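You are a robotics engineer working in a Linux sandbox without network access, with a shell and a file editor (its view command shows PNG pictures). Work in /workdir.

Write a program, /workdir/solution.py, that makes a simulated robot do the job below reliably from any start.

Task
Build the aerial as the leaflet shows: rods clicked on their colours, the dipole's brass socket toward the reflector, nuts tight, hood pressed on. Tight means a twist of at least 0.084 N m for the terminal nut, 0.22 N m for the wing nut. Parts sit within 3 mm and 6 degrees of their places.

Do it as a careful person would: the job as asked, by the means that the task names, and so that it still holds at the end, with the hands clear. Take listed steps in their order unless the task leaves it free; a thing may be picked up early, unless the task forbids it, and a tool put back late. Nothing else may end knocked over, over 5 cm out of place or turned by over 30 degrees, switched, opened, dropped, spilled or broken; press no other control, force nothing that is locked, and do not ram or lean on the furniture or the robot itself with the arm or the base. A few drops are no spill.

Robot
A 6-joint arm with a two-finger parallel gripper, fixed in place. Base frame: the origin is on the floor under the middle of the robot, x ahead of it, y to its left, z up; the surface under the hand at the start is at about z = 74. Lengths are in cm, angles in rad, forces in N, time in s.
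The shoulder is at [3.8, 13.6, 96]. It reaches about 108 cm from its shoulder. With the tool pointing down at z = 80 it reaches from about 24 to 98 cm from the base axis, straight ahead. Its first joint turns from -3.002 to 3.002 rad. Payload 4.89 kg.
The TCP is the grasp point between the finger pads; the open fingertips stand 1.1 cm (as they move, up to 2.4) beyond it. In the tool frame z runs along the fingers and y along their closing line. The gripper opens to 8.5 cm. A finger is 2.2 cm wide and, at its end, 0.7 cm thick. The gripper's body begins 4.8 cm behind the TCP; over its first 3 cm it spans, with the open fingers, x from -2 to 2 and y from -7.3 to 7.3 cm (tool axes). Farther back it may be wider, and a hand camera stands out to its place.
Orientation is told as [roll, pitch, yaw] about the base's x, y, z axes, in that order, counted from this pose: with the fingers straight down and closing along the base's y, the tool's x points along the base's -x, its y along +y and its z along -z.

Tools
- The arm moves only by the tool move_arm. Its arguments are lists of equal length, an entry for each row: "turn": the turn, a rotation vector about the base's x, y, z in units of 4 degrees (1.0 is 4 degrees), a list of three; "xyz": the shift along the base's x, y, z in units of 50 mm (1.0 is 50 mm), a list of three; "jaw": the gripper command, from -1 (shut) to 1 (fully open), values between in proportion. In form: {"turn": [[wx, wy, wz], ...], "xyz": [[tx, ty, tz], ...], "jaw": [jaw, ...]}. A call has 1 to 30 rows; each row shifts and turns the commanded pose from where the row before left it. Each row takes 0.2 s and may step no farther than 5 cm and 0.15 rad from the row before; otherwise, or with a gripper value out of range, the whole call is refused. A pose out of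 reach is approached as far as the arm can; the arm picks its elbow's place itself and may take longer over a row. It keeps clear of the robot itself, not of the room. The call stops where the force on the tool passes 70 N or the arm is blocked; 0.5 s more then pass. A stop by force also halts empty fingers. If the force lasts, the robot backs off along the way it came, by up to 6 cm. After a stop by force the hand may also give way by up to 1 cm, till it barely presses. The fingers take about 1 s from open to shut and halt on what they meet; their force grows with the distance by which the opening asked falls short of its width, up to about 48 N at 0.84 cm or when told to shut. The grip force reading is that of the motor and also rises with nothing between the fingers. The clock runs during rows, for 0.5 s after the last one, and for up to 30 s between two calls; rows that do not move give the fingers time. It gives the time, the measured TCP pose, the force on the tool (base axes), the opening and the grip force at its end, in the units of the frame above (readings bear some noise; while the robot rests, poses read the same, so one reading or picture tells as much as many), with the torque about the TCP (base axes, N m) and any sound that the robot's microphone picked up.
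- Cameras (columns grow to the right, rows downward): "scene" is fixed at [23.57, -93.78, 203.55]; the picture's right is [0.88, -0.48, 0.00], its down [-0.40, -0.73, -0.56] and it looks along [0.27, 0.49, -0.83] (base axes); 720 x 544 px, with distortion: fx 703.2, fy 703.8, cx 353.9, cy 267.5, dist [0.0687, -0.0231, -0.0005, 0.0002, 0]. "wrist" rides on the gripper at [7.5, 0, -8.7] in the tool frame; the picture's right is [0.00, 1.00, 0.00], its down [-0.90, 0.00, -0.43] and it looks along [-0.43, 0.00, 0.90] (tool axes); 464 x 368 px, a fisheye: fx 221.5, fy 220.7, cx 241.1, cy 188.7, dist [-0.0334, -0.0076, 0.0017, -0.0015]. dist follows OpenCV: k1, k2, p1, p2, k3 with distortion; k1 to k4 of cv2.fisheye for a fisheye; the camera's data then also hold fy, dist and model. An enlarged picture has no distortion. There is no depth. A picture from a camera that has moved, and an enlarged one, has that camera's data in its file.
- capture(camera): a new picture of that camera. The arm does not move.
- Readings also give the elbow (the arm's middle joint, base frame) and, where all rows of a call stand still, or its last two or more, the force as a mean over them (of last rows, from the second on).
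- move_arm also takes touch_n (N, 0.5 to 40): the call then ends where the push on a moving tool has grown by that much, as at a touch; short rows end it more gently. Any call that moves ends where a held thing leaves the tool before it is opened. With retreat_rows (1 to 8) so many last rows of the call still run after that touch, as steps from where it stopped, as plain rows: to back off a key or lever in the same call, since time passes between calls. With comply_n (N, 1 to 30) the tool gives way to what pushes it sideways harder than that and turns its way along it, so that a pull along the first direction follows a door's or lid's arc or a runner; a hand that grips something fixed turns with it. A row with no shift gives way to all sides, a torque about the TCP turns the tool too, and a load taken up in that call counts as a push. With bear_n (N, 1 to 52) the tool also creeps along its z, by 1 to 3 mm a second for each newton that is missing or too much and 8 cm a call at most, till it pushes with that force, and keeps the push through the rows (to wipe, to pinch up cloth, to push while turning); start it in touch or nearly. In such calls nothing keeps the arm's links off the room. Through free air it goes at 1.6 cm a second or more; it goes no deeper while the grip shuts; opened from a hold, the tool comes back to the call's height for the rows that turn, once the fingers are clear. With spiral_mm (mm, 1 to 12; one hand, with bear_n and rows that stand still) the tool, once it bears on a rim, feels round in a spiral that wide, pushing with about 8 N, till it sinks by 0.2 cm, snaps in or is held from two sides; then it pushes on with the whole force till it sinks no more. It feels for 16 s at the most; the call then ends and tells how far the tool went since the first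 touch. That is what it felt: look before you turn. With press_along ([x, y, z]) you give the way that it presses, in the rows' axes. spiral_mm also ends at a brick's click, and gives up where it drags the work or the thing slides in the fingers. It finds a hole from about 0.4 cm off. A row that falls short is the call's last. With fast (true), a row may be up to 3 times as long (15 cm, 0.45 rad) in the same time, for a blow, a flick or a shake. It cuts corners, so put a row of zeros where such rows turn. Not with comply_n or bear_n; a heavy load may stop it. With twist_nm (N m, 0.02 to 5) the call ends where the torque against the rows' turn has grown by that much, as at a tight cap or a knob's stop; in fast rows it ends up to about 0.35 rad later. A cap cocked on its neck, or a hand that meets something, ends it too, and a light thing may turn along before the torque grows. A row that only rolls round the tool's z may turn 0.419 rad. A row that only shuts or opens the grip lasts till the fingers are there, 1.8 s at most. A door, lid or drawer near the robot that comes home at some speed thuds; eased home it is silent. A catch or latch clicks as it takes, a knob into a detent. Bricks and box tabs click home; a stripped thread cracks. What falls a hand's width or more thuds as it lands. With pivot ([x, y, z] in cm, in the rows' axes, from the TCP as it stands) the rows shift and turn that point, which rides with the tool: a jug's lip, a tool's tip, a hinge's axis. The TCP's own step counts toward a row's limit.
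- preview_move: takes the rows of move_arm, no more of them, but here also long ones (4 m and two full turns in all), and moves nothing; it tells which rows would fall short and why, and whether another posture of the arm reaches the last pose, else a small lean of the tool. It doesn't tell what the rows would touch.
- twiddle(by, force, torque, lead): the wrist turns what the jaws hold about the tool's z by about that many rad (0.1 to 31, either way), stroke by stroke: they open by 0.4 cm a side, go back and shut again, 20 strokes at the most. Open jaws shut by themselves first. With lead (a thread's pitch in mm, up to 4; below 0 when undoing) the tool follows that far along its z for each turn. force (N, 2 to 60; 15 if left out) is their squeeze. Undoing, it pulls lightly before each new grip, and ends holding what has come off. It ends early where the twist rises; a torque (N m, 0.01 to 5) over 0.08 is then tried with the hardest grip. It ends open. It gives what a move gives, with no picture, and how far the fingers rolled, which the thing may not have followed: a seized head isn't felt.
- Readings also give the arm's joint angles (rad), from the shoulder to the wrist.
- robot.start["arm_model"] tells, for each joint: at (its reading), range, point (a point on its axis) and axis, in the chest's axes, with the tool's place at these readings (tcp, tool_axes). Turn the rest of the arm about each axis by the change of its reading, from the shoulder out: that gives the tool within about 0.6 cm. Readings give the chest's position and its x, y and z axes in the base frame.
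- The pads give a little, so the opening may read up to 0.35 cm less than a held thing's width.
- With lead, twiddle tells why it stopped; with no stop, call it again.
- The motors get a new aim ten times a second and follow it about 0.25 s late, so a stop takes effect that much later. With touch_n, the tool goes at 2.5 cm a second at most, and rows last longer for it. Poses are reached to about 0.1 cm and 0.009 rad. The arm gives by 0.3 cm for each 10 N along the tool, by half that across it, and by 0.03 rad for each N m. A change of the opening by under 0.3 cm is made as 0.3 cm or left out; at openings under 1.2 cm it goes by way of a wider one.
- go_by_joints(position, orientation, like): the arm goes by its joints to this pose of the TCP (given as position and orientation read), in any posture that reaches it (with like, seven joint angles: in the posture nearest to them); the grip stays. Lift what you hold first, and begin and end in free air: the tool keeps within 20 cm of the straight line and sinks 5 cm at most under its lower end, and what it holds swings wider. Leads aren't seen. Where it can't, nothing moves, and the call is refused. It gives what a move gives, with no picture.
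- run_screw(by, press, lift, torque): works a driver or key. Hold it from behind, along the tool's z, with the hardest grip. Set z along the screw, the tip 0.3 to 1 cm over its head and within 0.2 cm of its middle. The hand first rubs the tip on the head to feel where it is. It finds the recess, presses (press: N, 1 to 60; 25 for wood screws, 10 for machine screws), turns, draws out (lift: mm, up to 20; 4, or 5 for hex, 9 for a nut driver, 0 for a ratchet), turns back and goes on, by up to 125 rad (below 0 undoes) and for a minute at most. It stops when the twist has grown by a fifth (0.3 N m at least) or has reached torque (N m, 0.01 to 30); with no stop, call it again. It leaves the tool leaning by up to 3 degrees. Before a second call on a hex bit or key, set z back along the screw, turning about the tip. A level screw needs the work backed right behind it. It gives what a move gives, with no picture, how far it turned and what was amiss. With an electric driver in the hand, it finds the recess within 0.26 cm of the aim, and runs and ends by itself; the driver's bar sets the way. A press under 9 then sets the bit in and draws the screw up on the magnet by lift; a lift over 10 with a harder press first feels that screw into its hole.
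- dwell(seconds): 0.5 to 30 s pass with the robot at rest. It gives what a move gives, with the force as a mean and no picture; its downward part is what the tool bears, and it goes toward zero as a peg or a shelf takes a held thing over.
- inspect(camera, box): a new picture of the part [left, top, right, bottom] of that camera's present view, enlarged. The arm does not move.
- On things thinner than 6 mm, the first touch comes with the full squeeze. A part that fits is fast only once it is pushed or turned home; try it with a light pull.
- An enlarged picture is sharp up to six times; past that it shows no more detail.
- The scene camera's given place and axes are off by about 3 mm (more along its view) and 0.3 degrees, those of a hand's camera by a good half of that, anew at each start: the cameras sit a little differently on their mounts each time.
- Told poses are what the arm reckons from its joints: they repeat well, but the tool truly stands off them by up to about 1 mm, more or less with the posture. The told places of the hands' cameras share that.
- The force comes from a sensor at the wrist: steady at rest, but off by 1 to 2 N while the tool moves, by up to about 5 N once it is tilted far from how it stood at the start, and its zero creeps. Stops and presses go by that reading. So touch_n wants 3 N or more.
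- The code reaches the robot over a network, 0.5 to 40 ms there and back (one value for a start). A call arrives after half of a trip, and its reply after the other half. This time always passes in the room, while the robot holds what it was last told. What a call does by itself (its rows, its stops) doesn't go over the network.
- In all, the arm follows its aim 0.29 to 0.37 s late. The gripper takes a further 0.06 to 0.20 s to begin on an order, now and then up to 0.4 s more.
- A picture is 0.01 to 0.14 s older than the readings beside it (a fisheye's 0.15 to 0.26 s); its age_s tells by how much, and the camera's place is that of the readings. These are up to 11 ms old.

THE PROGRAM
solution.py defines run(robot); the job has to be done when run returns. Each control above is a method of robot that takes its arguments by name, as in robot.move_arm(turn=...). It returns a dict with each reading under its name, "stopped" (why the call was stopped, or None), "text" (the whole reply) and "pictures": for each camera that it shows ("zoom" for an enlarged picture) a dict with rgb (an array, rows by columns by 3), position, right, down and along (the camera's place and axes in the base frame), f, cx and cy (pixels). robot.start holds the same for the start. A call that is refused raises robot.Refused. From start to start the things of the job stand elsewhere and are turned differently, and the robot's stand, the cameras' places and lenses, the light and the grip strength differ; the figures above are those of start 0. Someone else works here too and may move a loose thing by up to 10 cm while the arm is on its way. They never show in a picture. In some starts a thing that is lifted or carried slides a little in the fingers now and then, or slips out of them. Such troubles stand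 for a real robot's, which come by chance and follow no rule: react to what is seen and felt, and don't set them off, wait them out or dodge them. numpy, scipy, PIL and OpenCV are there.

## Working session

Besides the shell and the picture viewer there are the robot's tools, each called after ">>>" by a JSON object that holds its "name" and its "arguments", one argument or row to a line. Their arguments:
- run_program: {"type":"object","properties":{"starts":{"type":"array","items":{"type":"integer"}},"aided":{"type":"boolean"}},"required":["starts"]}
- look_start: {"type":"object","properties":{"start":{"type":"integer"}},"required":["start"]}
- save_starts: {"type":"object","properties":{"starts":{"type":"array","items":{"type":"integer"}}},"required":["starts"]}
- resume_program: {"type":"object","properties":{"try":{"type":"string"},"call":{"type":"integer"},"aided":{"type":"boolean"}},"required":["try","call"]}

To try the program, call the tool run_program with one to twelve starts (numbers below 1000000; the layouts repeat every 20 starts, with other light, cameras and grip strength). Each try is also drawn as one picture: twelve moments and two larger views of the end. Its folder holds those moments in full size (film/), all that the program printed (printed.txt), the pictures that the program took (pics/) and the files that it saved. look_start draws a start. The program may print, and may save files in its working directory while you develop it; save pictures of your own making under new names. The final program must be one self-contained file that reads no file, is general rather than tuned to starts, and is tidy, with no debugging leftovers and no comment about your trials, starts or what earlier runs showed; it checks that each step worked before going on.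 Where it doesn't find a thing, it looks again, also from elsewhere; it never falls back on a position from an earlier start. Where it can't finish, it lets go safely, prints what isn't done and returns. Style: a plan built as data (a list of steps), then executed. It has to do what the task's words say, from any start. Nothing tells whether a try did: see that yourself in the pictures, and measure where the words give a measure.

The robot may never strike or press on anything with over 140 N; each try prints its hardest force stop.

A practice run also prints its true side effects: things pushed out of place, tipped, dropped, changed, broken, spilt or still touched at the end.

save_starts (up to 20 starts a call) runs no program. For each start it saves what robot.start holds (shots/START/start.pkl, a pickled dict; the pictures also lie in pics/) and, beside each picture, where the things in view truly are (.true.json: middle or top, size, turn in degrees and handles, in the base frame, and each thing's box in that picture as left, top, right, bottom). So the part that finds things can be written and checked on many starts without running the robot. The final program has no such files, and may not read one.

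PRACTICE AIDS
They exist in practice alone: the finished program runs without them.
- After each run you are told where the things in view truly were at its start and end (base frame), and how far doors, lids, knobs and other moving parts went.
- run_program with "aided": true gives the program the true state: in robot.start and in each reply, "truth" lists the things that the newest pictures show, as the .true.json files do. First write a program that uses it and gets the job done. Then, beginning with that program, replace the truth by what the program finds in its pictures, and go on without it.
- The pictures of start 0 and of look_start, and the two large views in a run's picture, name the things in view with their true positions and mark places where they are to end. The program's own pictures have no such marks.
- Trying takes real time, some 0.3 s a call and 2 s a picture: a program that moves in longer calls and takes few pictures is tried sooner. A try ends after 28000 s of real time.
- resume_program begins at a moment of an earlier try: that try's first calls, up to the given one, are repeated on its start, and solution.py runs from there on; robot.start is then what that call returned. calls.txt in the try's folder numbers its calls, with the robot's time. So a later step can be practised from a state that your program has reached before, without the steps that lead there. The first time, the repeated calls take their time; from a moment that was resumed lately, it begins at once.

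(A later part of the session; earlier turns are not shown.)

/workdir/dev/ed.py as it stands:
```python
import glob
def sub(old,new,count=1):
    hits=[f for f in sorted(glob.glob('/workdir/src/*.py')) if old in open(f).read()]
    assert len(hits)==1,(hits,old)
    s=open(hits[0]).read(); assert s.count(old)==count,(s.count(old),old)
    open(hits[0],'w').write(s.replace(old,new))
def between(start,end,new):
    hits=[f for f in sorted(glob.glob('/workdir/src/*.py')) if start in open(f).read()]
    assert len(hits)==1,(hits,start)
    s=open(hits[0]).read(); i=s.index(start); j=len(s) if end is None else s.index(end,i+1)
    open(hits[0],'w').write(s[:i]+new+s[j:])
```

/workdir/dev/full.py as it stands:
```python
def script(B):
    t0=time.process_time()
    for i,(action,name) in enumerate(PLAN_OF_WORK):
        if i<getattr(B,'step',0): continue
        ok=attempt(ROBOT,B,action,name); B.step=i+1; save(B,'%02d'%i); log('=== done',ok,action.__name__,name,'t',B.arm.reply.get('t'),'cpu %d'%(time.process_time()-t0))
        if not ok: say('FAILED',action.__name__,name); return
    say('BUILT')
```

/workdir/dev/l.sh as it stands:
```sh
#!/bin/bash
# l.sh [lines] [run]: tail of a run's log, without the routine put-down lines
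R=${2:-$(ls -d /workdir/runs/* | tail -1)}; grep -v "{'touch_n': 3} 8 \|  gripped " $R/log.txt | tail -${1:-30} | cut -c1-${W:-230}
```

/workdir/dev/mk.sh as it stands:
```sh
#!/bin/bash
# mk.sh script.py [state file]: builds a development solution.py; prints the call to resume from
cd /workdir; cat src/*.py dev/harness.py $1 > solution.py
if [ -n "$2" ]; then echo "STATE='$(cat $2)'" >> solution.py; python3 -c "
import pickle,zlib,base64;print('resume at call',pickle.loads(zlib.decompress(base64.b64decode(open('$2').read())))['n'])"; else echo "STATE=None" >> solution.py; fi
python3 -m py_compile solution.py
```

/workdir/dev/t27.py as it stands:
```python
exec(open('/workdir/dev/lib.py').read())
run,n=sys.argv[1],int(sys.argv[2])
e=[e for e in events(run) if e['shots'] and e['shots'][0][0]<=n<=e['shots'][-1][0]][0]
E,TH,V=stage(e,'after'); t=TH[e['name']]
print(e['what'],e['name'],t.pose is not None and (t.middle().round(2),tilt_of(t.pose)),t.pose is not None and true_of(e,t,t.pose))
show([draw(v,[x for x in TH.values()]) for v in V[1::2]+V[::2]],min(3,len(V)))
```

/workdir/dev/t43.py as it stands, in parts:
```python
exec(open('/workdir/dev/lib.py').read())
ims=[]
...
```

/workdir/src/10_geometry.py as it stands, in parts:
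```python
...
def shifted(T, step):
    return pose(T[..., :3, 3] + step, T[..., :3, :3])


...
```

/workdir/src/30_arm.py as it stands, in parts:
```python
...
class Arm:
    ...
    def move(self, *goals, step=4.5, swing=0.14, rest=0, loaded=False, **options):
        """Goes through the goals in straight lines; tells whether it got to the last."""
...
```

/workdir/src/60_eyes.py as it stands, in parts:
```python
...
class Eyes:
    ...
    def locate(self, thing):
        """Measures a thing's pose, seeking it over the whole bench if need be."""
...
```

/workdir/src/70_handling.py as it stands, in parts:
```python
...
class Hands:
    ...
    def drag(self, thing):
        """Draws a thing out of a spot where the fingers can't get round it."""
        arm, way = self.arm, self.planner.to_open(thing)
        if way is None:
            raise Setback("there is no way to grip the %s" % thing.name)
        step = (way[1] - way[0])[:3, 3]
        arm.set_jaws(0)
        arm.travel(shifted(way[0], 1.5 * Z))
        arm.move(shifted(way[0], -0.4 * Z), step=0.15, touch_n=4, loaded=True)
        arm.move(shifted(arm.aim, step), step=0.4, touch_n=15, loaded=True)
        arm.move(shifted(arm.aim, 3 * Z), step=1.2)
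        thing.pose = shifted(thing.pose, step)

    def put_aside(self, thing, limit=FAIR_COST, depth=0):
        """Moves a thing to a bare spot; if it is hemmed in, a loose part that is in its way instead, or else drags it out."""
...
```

```bash
cd /workdir && python3 - <<'E'
import sys; sys.path.insert(0,'/workdir/dev')
from ed import *
sub('''        arm.move(shifted(arm.aim, step), step=0.4, touch_n=15, loaded=True)
''','''        arm.move(arm.aim, rest=3, bear_n=7)
        arm.move(shifted(arm.aim, step), step=0.3, bear_n=7)
''')
E
cat > dev/s_drag.py <<'E'
def script(B):
    t=B.things['wing nut']
    for k in range(2):
        B.eyes.locate(t); B.hands.put_aside(t)
    B.eyes.locate(t)
E
dev/mk.sh dev/s_drag.py runs/039_start68/state_02.txt
```

```text
resume at call 178
```

>>> {"name": "resume_program", "arguments": {
  "try": "039_start68",
  "call": 178,
  "aided": true
}}

```text
start 68: the program ran to its end; ended at 316 s after 55 calls; force stops 0; side effects: none; picture: runs/041_start68/film.png
truly, at the start (base frame, cm): reflector bar middle [69.6, -50.8, 75.0], turned 57.0 degrees; balun board middle [54.3, -62.5, 75.1], turned 130.0 degrees; wing nut middle [61.0, -62.0, 74.7], turned 50.0 degrees; folded dipole middle [45.1, -18.7, 76.1], turned 145.0 degrees; terminal nut middle [35.9, -43.4, 74.6], turned -121.0 degrees; terminal nut middle [37.5, -48.7, 74.6], turned 175.0 degrees; weather hood middle [37.2, -65.7, 75.4], turned -15.0 degrees; director rod middle [68.6, -4.2, 75.0], turned 21.0 degrees; director rod middle [50.3, 35.0, 75.0], turned 121.0 degrees; director rod middle [58.5, 20.9, 75.0], turned 48.0 degrees; director rod middle [47.0, 2.2, 75.0], turned 91.0 degrees; director rod middle [42.4, 21.7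, 75.0], turned -131.0 degrees; leaflet middle [88.1, -11.3, 87.3], turned -90.0 degrees
truly, at the end (base frame, cm): reflector bar middle [56.3, 2.8, 79.8], turned 90.0 degrees; balun board middle [54.3, -62.5, 75.1], turned 130.0 degrees; wing nut middle [42.0, -36.2, 74.6], turned 14.0 degrees; folded dipole middle [45.1, -18.7, 76.1], turned 145.0 degrees; terminal nut middle [35.9, -43.4, 74.6], turned -121.0 degrees; terminal nut middle [37.5, -48.7, 74.6], turned 175.0 degrees; weather hood middle [37.2, -65.7, 75.4], turned -15.0 degrees; director rod middle [71.5, 15.0, 75.0], turned -75.0 degrees; director rod middle [50.3, 35.0, 75.0], turned 121.0 degrees; director rod middle [62.6, 36.0, 75.5], turned -46.0 degrees; director rod middle [42.4, 21.7, 75.0], turned -131.0 degrees; short batten middle [52.8, -45.0, 75.2], turned -90.0 degrees; narrow board middle [56.3, -57.9, 74.4], turned -83.0 degrees; leaflet middle [88.1, -11.3, 87.3], turned -90.0 degrees
```

```bash
cd /workdir && dev/l.sh 30
```

```text
 187 study wing nut True [60.8 -62.0 74.7] tilt 90 lift -0.00 ERR [-0.17 -0.01 -0.04] tilt 90/90
 190     move_arm {'touch_n': 4} 13 p [60.54 -61.74 77.74] F [-0.3 -0.3 0.8] M [0.04 -0.03 0.01] op 0.0 stopped in row 13: touch 
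 191     move_arm {'bear_n': 7} 4 p [60.52 -61.78 77.72] F [-2.0 0.6 7.4] M [0.07 0.02 0.02] op 0.0  
 192     move_arm {'bear_n': 7} 10 p [60.94 -64.76 76.36] F [-1.1 2.0 3.8] M [0.03 0.01 0.00] op 0.0  
 202 study wing nut False [61.2 -62.4 74.7] tilt 125 lift 0.00 ERR [-0.24 0.16 0.08] tilt 126/120
 211 study wing nut True [61.3 -62.6 74.6] tilt 120 lift -0.00 ERR [-0.13 0.05 -0.03] tilt 120/120
 211 pick wing nut w3.70 lean 0/11 hold [1.20 0.00 1.72] out [0.0 0.0 3.0] to [41.6 -35.2 74.9] tilt 108
 219   in_hand wing nut near [0.02 -0.06 0.00][-0.0 -0.0 0.0] 0.53 far [-0.05 -0.06 0.11][-0.0 -0.8 0.0] 0.62 ERR [-0.12 0.12 -0.02] tilt 109/108
 233 study wing nut True [41.9 -36.2 74.6] tilt 120 lift -0.00 ERR [-0.12 -0.01 -0.03] tilt 120/120
```

```bash
cd /workdir && dev/mk.sh dev/full.py; df -h /workdir | tail -1; du -sh runs
```

```text
/dev/vda        252G  2.9G   79G   4% /
1.4G	runs
```

>>> {"name": "run_program", "arguments": {
  "starts": [71,72,73,74,75,76],
  "aided": true
}}

```text
start 71: the program ran to its end; ended at 1238 s after 848 calls; force stops 0; side effects: none; picture: runs/042_start71/film.png
truly, at the start (base frame, cm): 
truly, at the end (base frame, cm): reflector bar middle [56.3, 7.7, 79.8], turned -90.0 degrees; wing nut middle [56.3, 7.8, 81.7], turned 68.0 degrees; folded dipole middle [56.3, 0.5, 81.0], turned -90.0 degrees; weather hood middle [56.3, 0.0, 83.1], turned 90.0 degrees; director rod middle [56.3, -6.5, 80.3], turned 90.0 degrees; director rod middle [56.3, -12.0, 80.3], turned -90.0 degrees; director rod middle [56.3, -17.5, 80.3], turned -90.0 degrees; director rod middle [56.3, -23.0, 80.3], turned 90.0 degrees; director rod middle [56.3, -28.5, 80.3], turned 90.0 degrees; short batten middle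 [59.2, -36.0, 75.2], turned -72.0 degrees; narrow board middle [57.8, -48.9, 74.4], turned -87.0 degrees; leaflet middle [89.7, -6.2, 87.3], turned -91.0 degrees
  94 SETBACK the green rod slipped out of the fingers op [2.56, 2.56, None, 1.89]
make_room, reflector: the green rod slipped out of the fingers
 848 BUILT

start 72: the program ran to its end; ended at 1288 s after 825 calls; force stops 0; side effects: none; picture: runs/042_start72/film.png
truly, at the start (base frame, cm): 
truly, at the end (base frame, cm): reflector bar middle [56.3, 7.8, 79.8], turned 90.0 degrees; wing nut middle [56.3, 7.8, 81.7], turned 62.0 degrees; folded dipole middle [56.3, 0.5, 81.0], turned -90.0 degrees; weather hood middle [56.3, 0.0, 83.1], turned 90.0 degrees; director rod middle [56.3, -6.5, 80.3], turned -90.0 degrees; director rod middle [56.3, -12.0, 80.3], turned -90.0 degrees; director rod middle [56.3, -17.5, 80.3], turned -90.0 degrees; director rod middle [56.3, -23.0, 80.3], turned 90.0 degrees; director rod middle [56.3, -28.5, 80.3], turned -90.0 degrees; short batten middle [52.8, -40.0, 75.2], turned -90.0 degrees; narrow board middle [52.2, -51.6, 74.4], turned -87.0 degrees; leaflet middle [89.2, -4.5, 87.3], turned -87.0 degrees
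 825 BUILT

start 73: the program ran to its end; ended at 1331 s after 861 calls; force stops 0; side effects: none; picture: runs/042_start73/film.png
truly, at the start (base frame, cm): 
truly, at the end (base frame, cm): reflector bar middle [56.3, 2.8, 79.8], turned -90.0 degrees; wing nut middle [56.3, 2.8, 81.7], turned -111.0 degrees; folded dipole middle [56.3, -4.5, 81.0], turned -90.0 degrees; weather hood middle [56.3, -5.0, 83.1], turned 90.0 degrees; director rod middle [56.3, -11.5, 80.3], turned -90.0 degrees; director rod middle [56.3, -17.0, 80.3], turned -90.0 degrees; director rod middle [56.3, -22.5, 80.3], turned 90.0 degrees; director rod middle [56.3, -28.0, 80.3], turned 90.0 degrees; director rod middle [56.3, -33.5, 80.3], turned -90.0 degrees; short batten middle [52.8, -45.0, 75.2], turned -90.0 degrees; narrow board middle [52.5, -57.0, 74.4], turned -89.0 degrees; leaflet middle [88.6, -8.2, 87.3], turned -89.0 degrees
 861 BUILT

start 74: the program ran to its end; ended at 267 s after 225 calls; force stops 0; side effects: none; picture: runs/042_start74/film.png
truly, at the start (base frame, cm): reflector bar middle [57.3, 30.7, 75.5], turned 109.0 degrees; balun board middle [77.9, -8.9, 74.6], turned 151.0 degrees; wing nut middle [51.7, 15.1, 74.7], turned 104.0 degrees; folded dipole middle [68.7, 5.9, 76.3], turned 175.0 degrees; terminal nut middle [81.1, 32.2, 74.6], turned 86.0 degrees; terminal nut middle [66.0, 25.2, 75.2], turned -85.0 degrees; weather hood middle [104.0, 10.3, 75.9], turned -23.0 degrees; director rod middle [38.1, 64.2, 76.7], turned -45.0 degrees; director rod middle [37.4, 34.0, 75.0], turned 34.0 degrees; director rod middle [46.9, 54.1, 75.0], turned 32.0 degrees; director rod middle [37.4, 75.3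, 75.0], turned 100.0 degrees; director rod middle [21.9, 69.1, 75.0], turned 166.0 degrees; long batten middle [34.9, 67.3, 75.2], turned -45.0 degrees
truly, at the end (base frame, cm): balun board middle [77.9, -8.9, 74.6], turned 151.0 degrees; wing nut middle [59.8, 11.0, 74.7], turned 94.0 degrees; folded dipole middle [68.7, 5.9, 76.3], turned 175.0 degrees; terminal nut middle [81.1, 32.2, 74.6], turned 86.0 degrees; terminal nut middle [66.0, 25.2, 75.2], turned -85.0 degrees; weather hood middle [104.0, 10.3, 75.9], turned -23.0 degrees; director rod middle [38.1, 64.2, 76.7], turned -45.0 degrees; director rod middle [15.4, 53.7, 75.5], turned -135.0 degrees; director rod middle [37.4, 75.3, 75.0], turned 100.0 degrees; director rod middle [21.9, 69.1, 75.0], turned 166.0 degrees; short batten middle [75.5, 11.5, 75.2], turned -44.0 degrees; narrow board middle [92.1, 7.1, 74.4], turned -55.0 degrees
 153 SETBACK the wing nut has moved op [None, 4.72, 4.72, None]
screw_on, wing nut: the wing nut has moved
 171 SETBACK there is no way to grip the wing nut op [None, 8.51, None, None]
screw_on, wing nut: there is no way to grip the wing nut
 180 SETBACK there is no way to grip the wing nut op [None, 8.51, None, None]
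screw_on, wing nut: there is no way to grip the wing nut
 189 SETBACK there is no way to grip the wing nut op [None, 8.51, None, None]
screw_on, wing nut: there is no way to grip the wing nut
 198 SETBACK there is no way to grip the wing nut op [None, 8.51, None, None]
screw_on, wing nut: there is no way to grip the wing nut
 207 SETBACK there is no way to grip the wing nut op [None, 8.51, None, None]
screw_on, wing nut: there is no way to grip the wing nut
 216 SETBACK there is no way to grip the wing nut op [None, 8.51, None, None]
screw_on, wing nut: there is no way to grip the wing nut
 225 SETBACK there is no way to grip the wing nut op [None, 8.51, None, None]
screw_on, wing nut: there is no way to grip the wing nut
 225 FAILED screw_on wing nut

start 75: the program ran to its end; ended at 1326 s after 889 calls; force stops 0; side effects: none; picture: runs/042_start75/film.png
truly, at the start (base frame, cm): reflector bar middle [45.0, -6.9, 75.0], turned 79.0 degrees; balun board middle [31.7, -55.9, 75.2], turned -1.0 degrees; wing nut middle [43.4, -54.6, 74.7], turned 126.0 degrees; folded dipole middle [40.3, -24.5, 76.1], turned 77.0 degrees; terminal nut middle [54.8, -61.8, 74.6], turned -136.0 degrees; terminal nut middle [63.3, -59.2, 74.6], turned -130.0 degrees; weather hood middle [73.3, -37.0, 75.4], turned -91.0 degrees; director rod middle [32.6, 20.1, 75.5], turned -157.0 degrees; director rod middle [37.3, 37.8, 75.1], turned 125.0 degrees; director rod middle [39.1, 16.5, 76.7], turned -81.0 degrees; director rod middle [57.3, 4.9, 75.0], turned 40.0 degrees; director rod middle [33.6, 12.0, 75.0], turned -85.0 degrees; long batten middle [37.6, 25.4, 75.2], turned -81.0 degrees
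truly, at the end (base frame, cm): reflector bar middle [51.3, 7.8, 79.8], turned 90.0 degrees; wing nut middle [51.3, 7.8, 81.7], turned -108.0 degrees; folded dipole middle [51.3, 0.5, 81.0], turned -91.0 degrees; weather hood middle [51.3, 0.0, 83.1], turned -91.0 degrees; director rod middle [51.3, -6.5, 80.3], turned -90.0 degrees; director rod middle [51.3, -12.0, 80.3], turned -90.0 degrees; director rod middle [51.3, -17.5, 80.3], turned -90.0 degrees; director rod middle [51.3, -23.0, 80.3], turned -90.0 degrees; director rod middle [51.3, -28.5, 80.3], turned 90.0 degrees; short batten middle [45.1, -34.9, 75.2], turned -87.0 degrees; narrow board middle [43.5, -49.3, 74.4], turned -78.0 degrees; leaflet middle [80.2, -2.3, 87.3], turned -106.0 degrees
 132 SETBACK the reflector has moved op [None, 2.75, 2.75, None]
lay_on, reflector: the reflector has moved
 889 BUILT

start 76: the program ran to its end; ended at 1086 s after 715 calls; force stops 0; side effects: wj director is still touched; picture: runs/042_start76/film.png
truly, at the start (base frame, cm): 
truly, at the end (base frame, cm): reflector bar middle [62.9, -37.9, 79.8], turned 45.0 degrees; wing nut middle [63.0, -37.8, 81.7], turned 12.0 degrees; folded dipole middle [57.8, -43.0, 81.0], turned -135.0 degrees; weather hood middle [57.5, -43.3, 83.1], turned 45.0 degrees; director rod middle [52.9, -47.9, 80.3], turned 45.0 degrees; director rod middle [19.0, -57.2, 91.7], turned 135.0 degrees; director rod middle [65.8, -10.5, 75.5], turned 136.0 degrees; director rod middle [82.5, -2.1, 75.5], turned -135.0 degrees; director rod middle [38.1, -38.1, 75.5], turned -45.0 degrees; short batten middle [23.8, -67.8, 75.2], turned -128.0 degrees; narrow board middle [16.8, -82.8, 74.4],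 turned -139.0 degrees
 632 SETBACK the arm does not reach there op [2.57, 2.57, 2.57, 2.57]
click_on, red rod: the arm does not reach there
 708 SETBACK the arm does not reach there op [2.57, 2.57, 2.57, 2.57]
click_on, orange rod: the arm does not reach there
 709 SETBACK the arm does not reach there op [2.57, 2.57, 2.57, 2.57]
click_on, orange rod: the arm does not reach there
 710 SETBACK the arm does not reach there op [2.57, 2.57, 2.57, 2.57]
click_on, orange rod: the arm does not reach there
 711 SETBACK the arm does not reach there op [2.57, 2.57, 2.57, 2.57]
click_on, orange rod: the arm does not reach there
 712 SETBACK the arm does not reach there op [2.57, 2.57, 2.57, 2.57]
click_on, orange rod: the arm does not reach there
 713 SETBACK the arm does not reach there op [2.57, 2.57, 2.57, 2.57]
click_on, orange rod: the arm does not reach there
 714 SETBACK the arm does not reach there op [2.57, 2.57, 2.57, 2.57]
click_on, orange rod: the arm does not reach there
 715 SETBACK the arm does not reach there op [2.57, 2.57, 2.57, 2.57]
click_on, orange rod: the arm does not reach there
 715 FAILED click_on orange rod
```

```bash
cd /workdir && W=260 dev/l.sh 32 runs/042_start76; tail -22 runs/042_start76/calls.txt | cut -c1-150; W=200 dev/l.sh 22 runs/042_start74 | head -14; timeout 100 python3 dev/t27.py runs/042_start74 218
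```

```text
 646 study red rod True [21.1 -55.2 75.0] tilt 89 lift 0.00 ERR [0.03 -0.08 0.00] tilt 90/90
 646 pick red rod w2.52 lean 49/39 hold [-1.08 -0.00 2.17] out [-0.0 0.0 3.0] to [21.1 -55.1 75.2] tilt 0
 654   in_hand red rod near [0.10 -0.06 0.00][-0.0 0.0 -0.0] 0.72 far [0.04 -0.05 0.10][-0.0 -0.3 0.0] 0.85 ERR [-0.12 0.10 0.04] tilt 0/0
 668 study red rod True [21.2 -55.1 75.5] tilt 0 lift 0.00 ERR [0.03 -0.11 0.00] tilt 0/0
 668 pick red rod w2.00 lean 0/0 hold [-0.00 -0.00 2.52] out [0.0 0.0 3.0] to [52.9 -48.0 80.0] tilt 0
 676   in_hand red rod near [0.01 -0.08 0.00][0.0 0.0 0.0] 0.39 far [0.26 -0.16 -0.25][-0.0 4.7 -0.0] 0.46 ERR [0.04 0.00 0.01] tilt 0/0
 678     move_arm {'touch_n': 5} 9 p [52.94 -47.97 82.96] F [-0.1 0.2 0.0] M [-0.05 -0.04 -0.01] op 2.0 stopped in row 9: touch 
 679   brought red rod [0.03 0.04 0.14]
 685     move_arm {'touch_n': 3} 12 p [52.84 -48.02 84.30] F [-0.2 0.6 1.1] M [-0.14 -0.05 0.00] op 0.0 stopped in row 7: touch 
 690     move_arm {} 2 p [52.84 -48.02 84.18] F [-3.7 2.6 19.7] M [-0.03 0.08 0.01] op 0.0  heard: snap
 691 === done True click_on red rod t 1047.5 cpu 81
 691 === done True make_room orange rod t 1047.5 cpu 81
 700 study orange rod True [93.8 -13.6 75.0] tilt 89 lift 0.00 ERR [-0.06 0.01 0.00] tilt 90/90
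 700 pick orange rod w2.52 lean 34/54 hold [0.96 0.00 2.46] out [0.0 0.0 3.0] to [19.0 -57.2 75.2] tilt 0
 708     move_arm {} 27 p [17.15 -55.31 92.33] F [-0.2 0.1 1.4] M [0.10 0.11 0.04] op 2.57  out of reach, approached as far as the arm can: row 22 (row 22: the arm would meet the robot's body; short by 3.6 cm and 0.0 rad)
 708 SETBACK the arm does not reach there op [2.57, 2.57, 2.57, 2.57]
 709     move_arm {} 4 p [17.15 -55.32 92.44] F [-0.2 -0.1 1.4] M [0.12 0.09 0.05] op 2.57  out of reach, approached as far as the arm can: row 1 (row 1: the arm would meet the robot's body; short by 0.8 cm and 0.0 rad)
 709 SETBACK the arm does not reach there op [2.57, 2.57, 2.57, 2.57]
 710     move_arm {} 4 p [17.16 -55.31 92.43] F [-0.4 -0.1 1.5] M [0.13 0.08 0.08] op 2.57  out of reach, approached as far as the arm can: row 1 (row 1: the arm would meet the robot's body; short by 0.9 cm and 0.0 rad)
 710 SETBACK the arm does not reach there op [2.57, 2.57, 2.57, 2.57]
 711     move_arm {} 4 p [17.16 -55.31 92.43] F [-0.4 0.0 1.6] M [0.12 0.10 0.06] op 2.57  out of reach, approached as far as the arm can: row 1 (row 1: the arm would meet the robot's body; short by 0.9 cm and 0.0 rad)
 711 SETBACK the arm does not reach there op [2.57, 2.57, 2.57, 2.57]
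 712     move_arm {} 4 p [17.16 -55.31 92.43] F [-0.2 0.0 1.5] M [0.12 0.10 0.05] op 2.57  out of reach, approached as far as the arm can: row 1 (row 1: the arm would meet the robot's body; short by 0.9 cm and 0.0 rad)
 712 SETBACK the arm does not reach there op [2.57, 2.57, 2.57, 2.57]
 713     move_arm {} 4 p [17.15 -55.31 92.43] F [-0.4 -0.1 1.7] M [0.14 0.11 0.07] op 2.57  out of reach, approached as far as the arm can: row 1 (row 1: the arm would meet the robot's body; short by 0.9 cm and 0.0 rad)
 713 SETBACK the arm does not reach there op [2.57, 2.57, 2.57, 2.57]
 714     move_arm {} 4 p [17.16 -55.31 92.43] F [-0.4 -0.1 1.5] M [0.13 0.09 0.07] op 2.57  out of reach, approached as far as the arm can: row 1 (row 1: the arm would meet the robot's body; short by 0.9 cm and 0.0 rad)
 714 SETBACK the arm does not reach there op [2.57, 2.57, 2.57, 2.57]
 715     move_arm {} 4 p [17.16 -55.31 92.43] F [-0.5 -0.1 1.5] M [0.12 0.08 0.08] op 2.57  out of reach, approached as far as the arm can: row 1 (row 1: the arm would meet the robot's body; short by 0.9 cm and 0.0 rad)
 715 SETBACK the arm does not reach there op [2.57, 2.57, 2.57, 2.57]
 715 === done False click_on orange rod t 1085.8 cpu 84
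 715 FAILED click_on orange rod
694 1052.6 s inspect
695 1054.3 s move_arm
696 1054.3 s inspect
697 1054.3 s inspect
698 1055.9 s move_arm
699 1056.0 s inspect
700 1056.0 s inspect
701 1060.2 s move_arm
702 1063.2 s move_arm
703 1063.2 s inspect
704 1065.6 s move_arm
705 1067.4 s move_arm
706 1068.4 s move_arm
707 1075.3 s move_arm
708 1080.3 s move_arm
709 1081.1 s move_arm
710 1081.9 s move_arm
711 1082.7 s move_arm
712 1083.5 s move_arm
713 1084.2 s move_arm
714 1085.0 s move_arm
715 1085.8 s move_arm
 141 === done True lay_on reflector t 208.8 cpu 54
 150 study wing nut True [51.7 15.0 74.7] tilt 90 lift 0.00 ERR [0.05 -0.06 -0.03] tilt 90/90
 150 pick wing nut w3.70 lean 10/51 hold [0.19 0.00 1.91] out [0.0 -0.0 3.0] to [55.4 13.5 74.3] tilt 28
 153   still_there wing nut False
 153 SETBACK the wing nut has moved op [None, 4.72, 4.72, None]
 162 study wing nut False [59.8 10.8 74.7] tilt 89 lift 0.00 ERR [0.01 -0.16 -0.02] tilt 90/90
 171 study wing nut True [59.8 10.9 74.6] tilt 89 lift -0.05 ERR [0.05 -0.13 -0.05] tilt 90/90
 171 SETBACK there is no way to grip the wing nut op [None, 8.51, None, None]
 180 study wing nut True [59.9 10.9 74.6] tilt 89 lift -0.08 ERR [0.08 -0.11 -0.08] tilt 89/90
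 180 SETBACK there is no way to grip the wing nut op [None, 8.51, None, None]
 189 study wing nut True [59.9 10.9 74.6] tilt 89 lift -0.06 ERR [0.07 -0.12 -0.06] tilt 89/90
 189 SETBACK there is no way to grip the wing nut op [None, 8.51, None, None]
 198 study wing nut True [59.9 10.9 74.6] tilt 89 lift -0.08 ERR [0.07 -0.10 -0.09] tilt 90/90
 198 SETBACK there is no way to grip the wing nut op [None, 8.51, None, None]
study wing nut (array([59.86, 10.88, 74.62]), np.float64(89.6416956812314)) {'name': 'wing nut', 'centre': [59.8, 11.0, 74.7], 'size': [3.7, 1.4, 1.7], 'yaw': 94.0, 'tilt': 90, 'foot_top_z': [73.5, 75.8]}
```

View /workdir/tmp/m1.png

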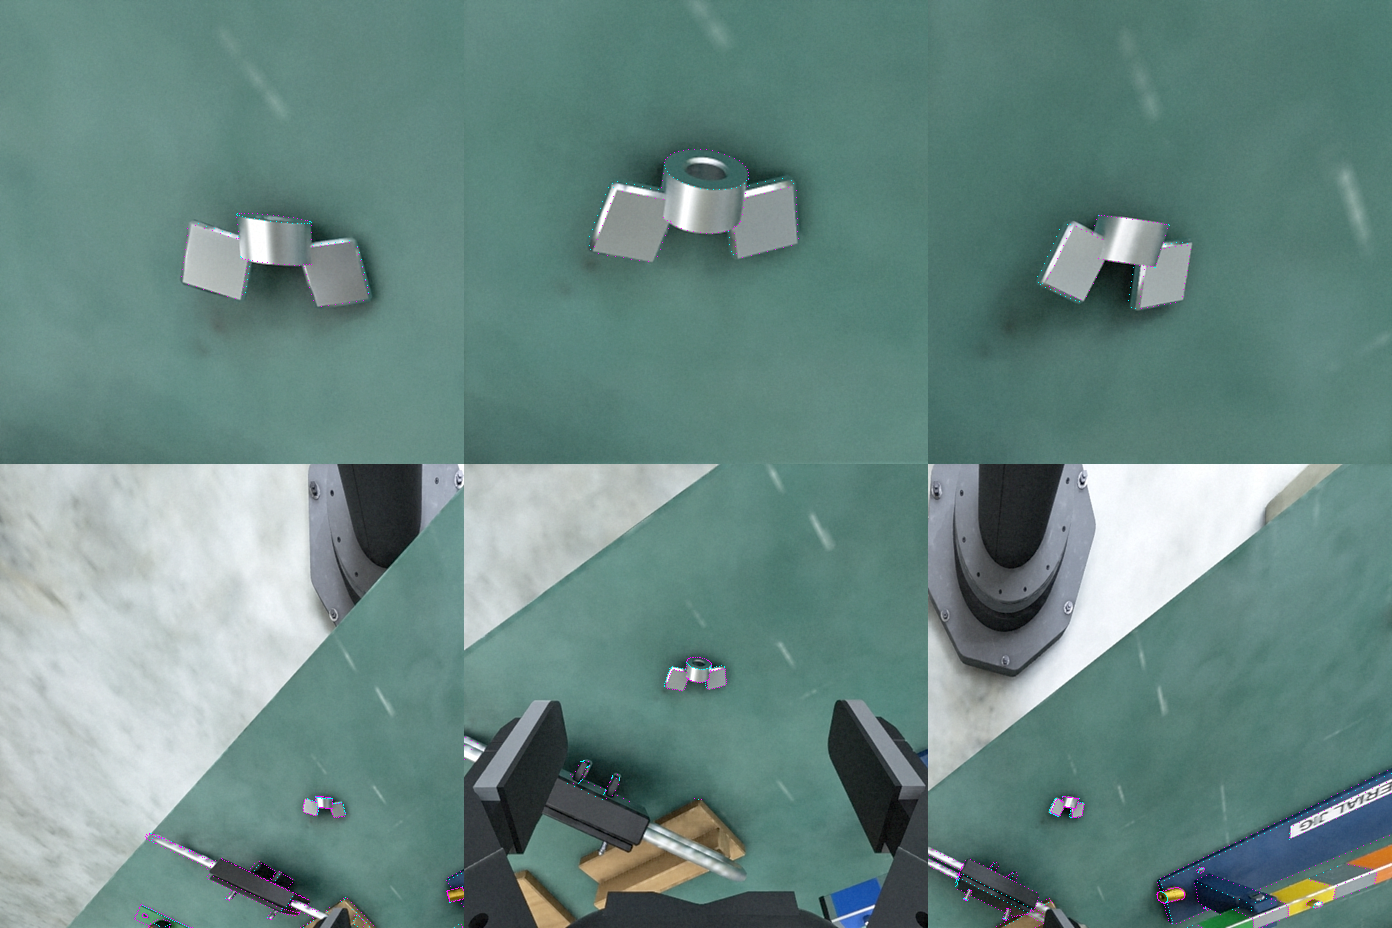

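View /workdir/runs/042_start76/film.png

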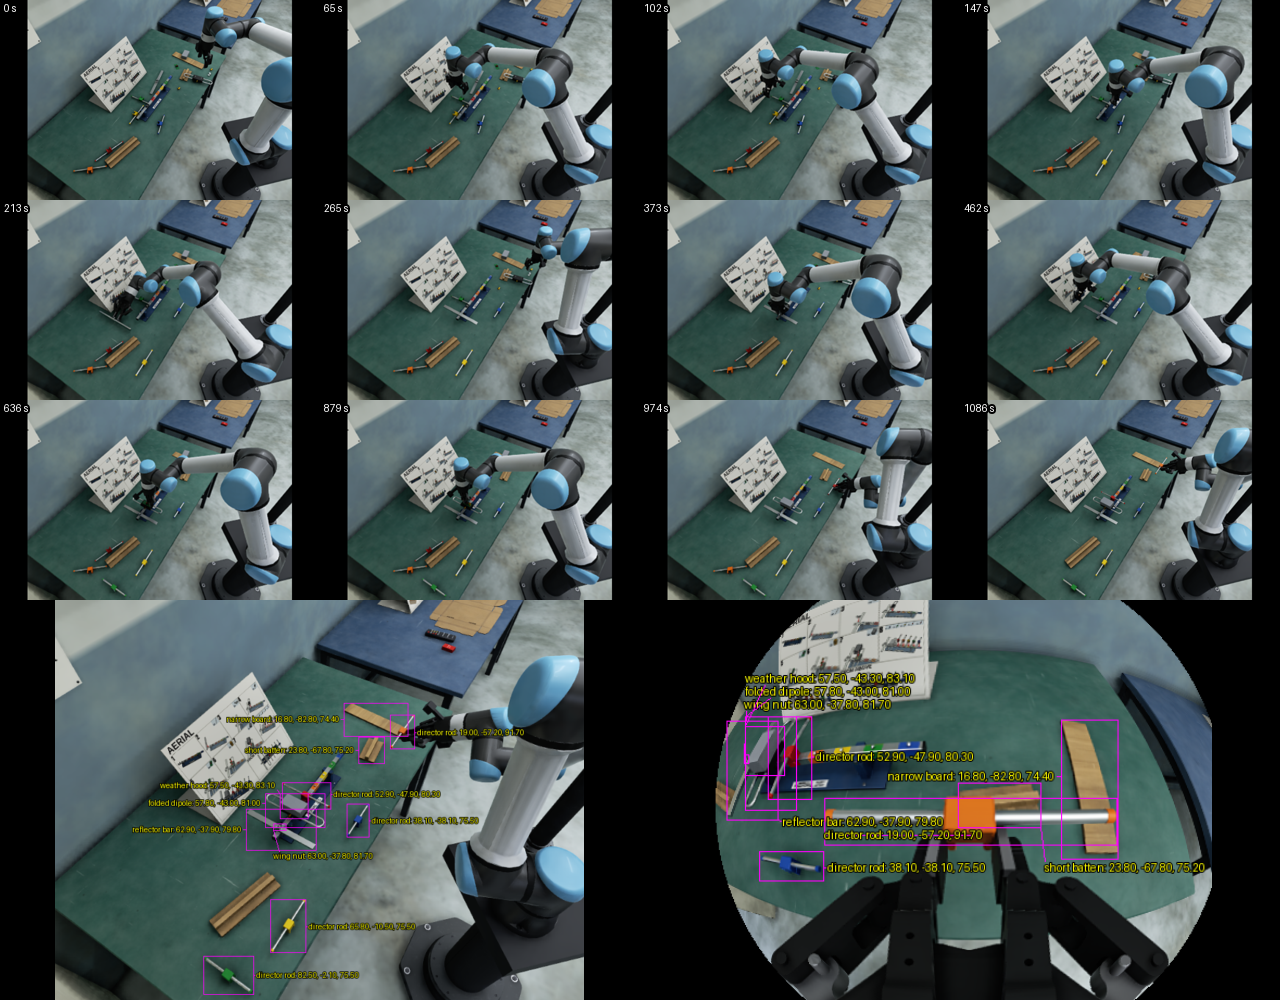

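```bash
cd /workdir; wc -l src/*.py; ls runs | tail -8; ls runs/042_start74 | head -40; cat dev/t23.py
```

```text
    96 src/10_geometry.py
   225 src/20_shapes.py
   124 src/30_arm.py
   238 src/40_motion.py
   175 src/50_pictures.py
   237 src/55_fitting.py
   279 src/60_eyes.py
   342 src/65_planning.py
   111 src/70_handling.py
   182 src/80_building.py
    39 src/90_plan.py
  2048 total
040_start68
041_start68
042_start71
042_start72
042_start73
042_start74
042_start75
042_start76
calls.txt
events.pkl
film
film.png
log.txt
pics
printed.txt
solution.py
state_00.txt
state_01.txt
state_02.txt
state_03.txt
exec(open('/workdir/dev/lib.py').read())
np.set_printoptions(precision=2,suppress=True,linewidth=200)
for a in sys.argv[1:]:
    run,name=a.split(':'); room=state_room(run) if run.endswith('.txt') else offline_room(run); t=room.things[name]; P=Planner(room)
    tools,g=P.reachable(t); ok=np.isfinite(g.cost); idx=np.flatnonzero(ok); idx=idx[::max(1,len(idx)//12000)]
    c=g.cost[idx]+np.concatenate([P.room_cost(tools[i],g.width[i],t) for i in np.array_split(idx,20)])
    print(a,len(g.cost),ok.sum(),'roomy',np.isfinite(c).sum(),'of',len(idx),'own gap',room.clearance(carry(t.pose,t.shape.outline),0.,(t,),bench=False))
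    W=P.ways_out(t); print('ways',[np.round(w[-1],1).tolist() for w in W])
    for j in np.argsort(c)[:8]:
        i=idx[j]
        if np.isfinite(c[j]): print('  c%.2f w%.1f lean %d'%(c[j],g.width[i],lean(tools[i])),g.tool[i][:3,3],'in',P.way_in(tools[i],g.width[i]) is not None,'out',P.clear_way(tools[i],g.width[i],W,(t,)) is not None)
    m=P.to_bench(t); print('move',m is not None)
```

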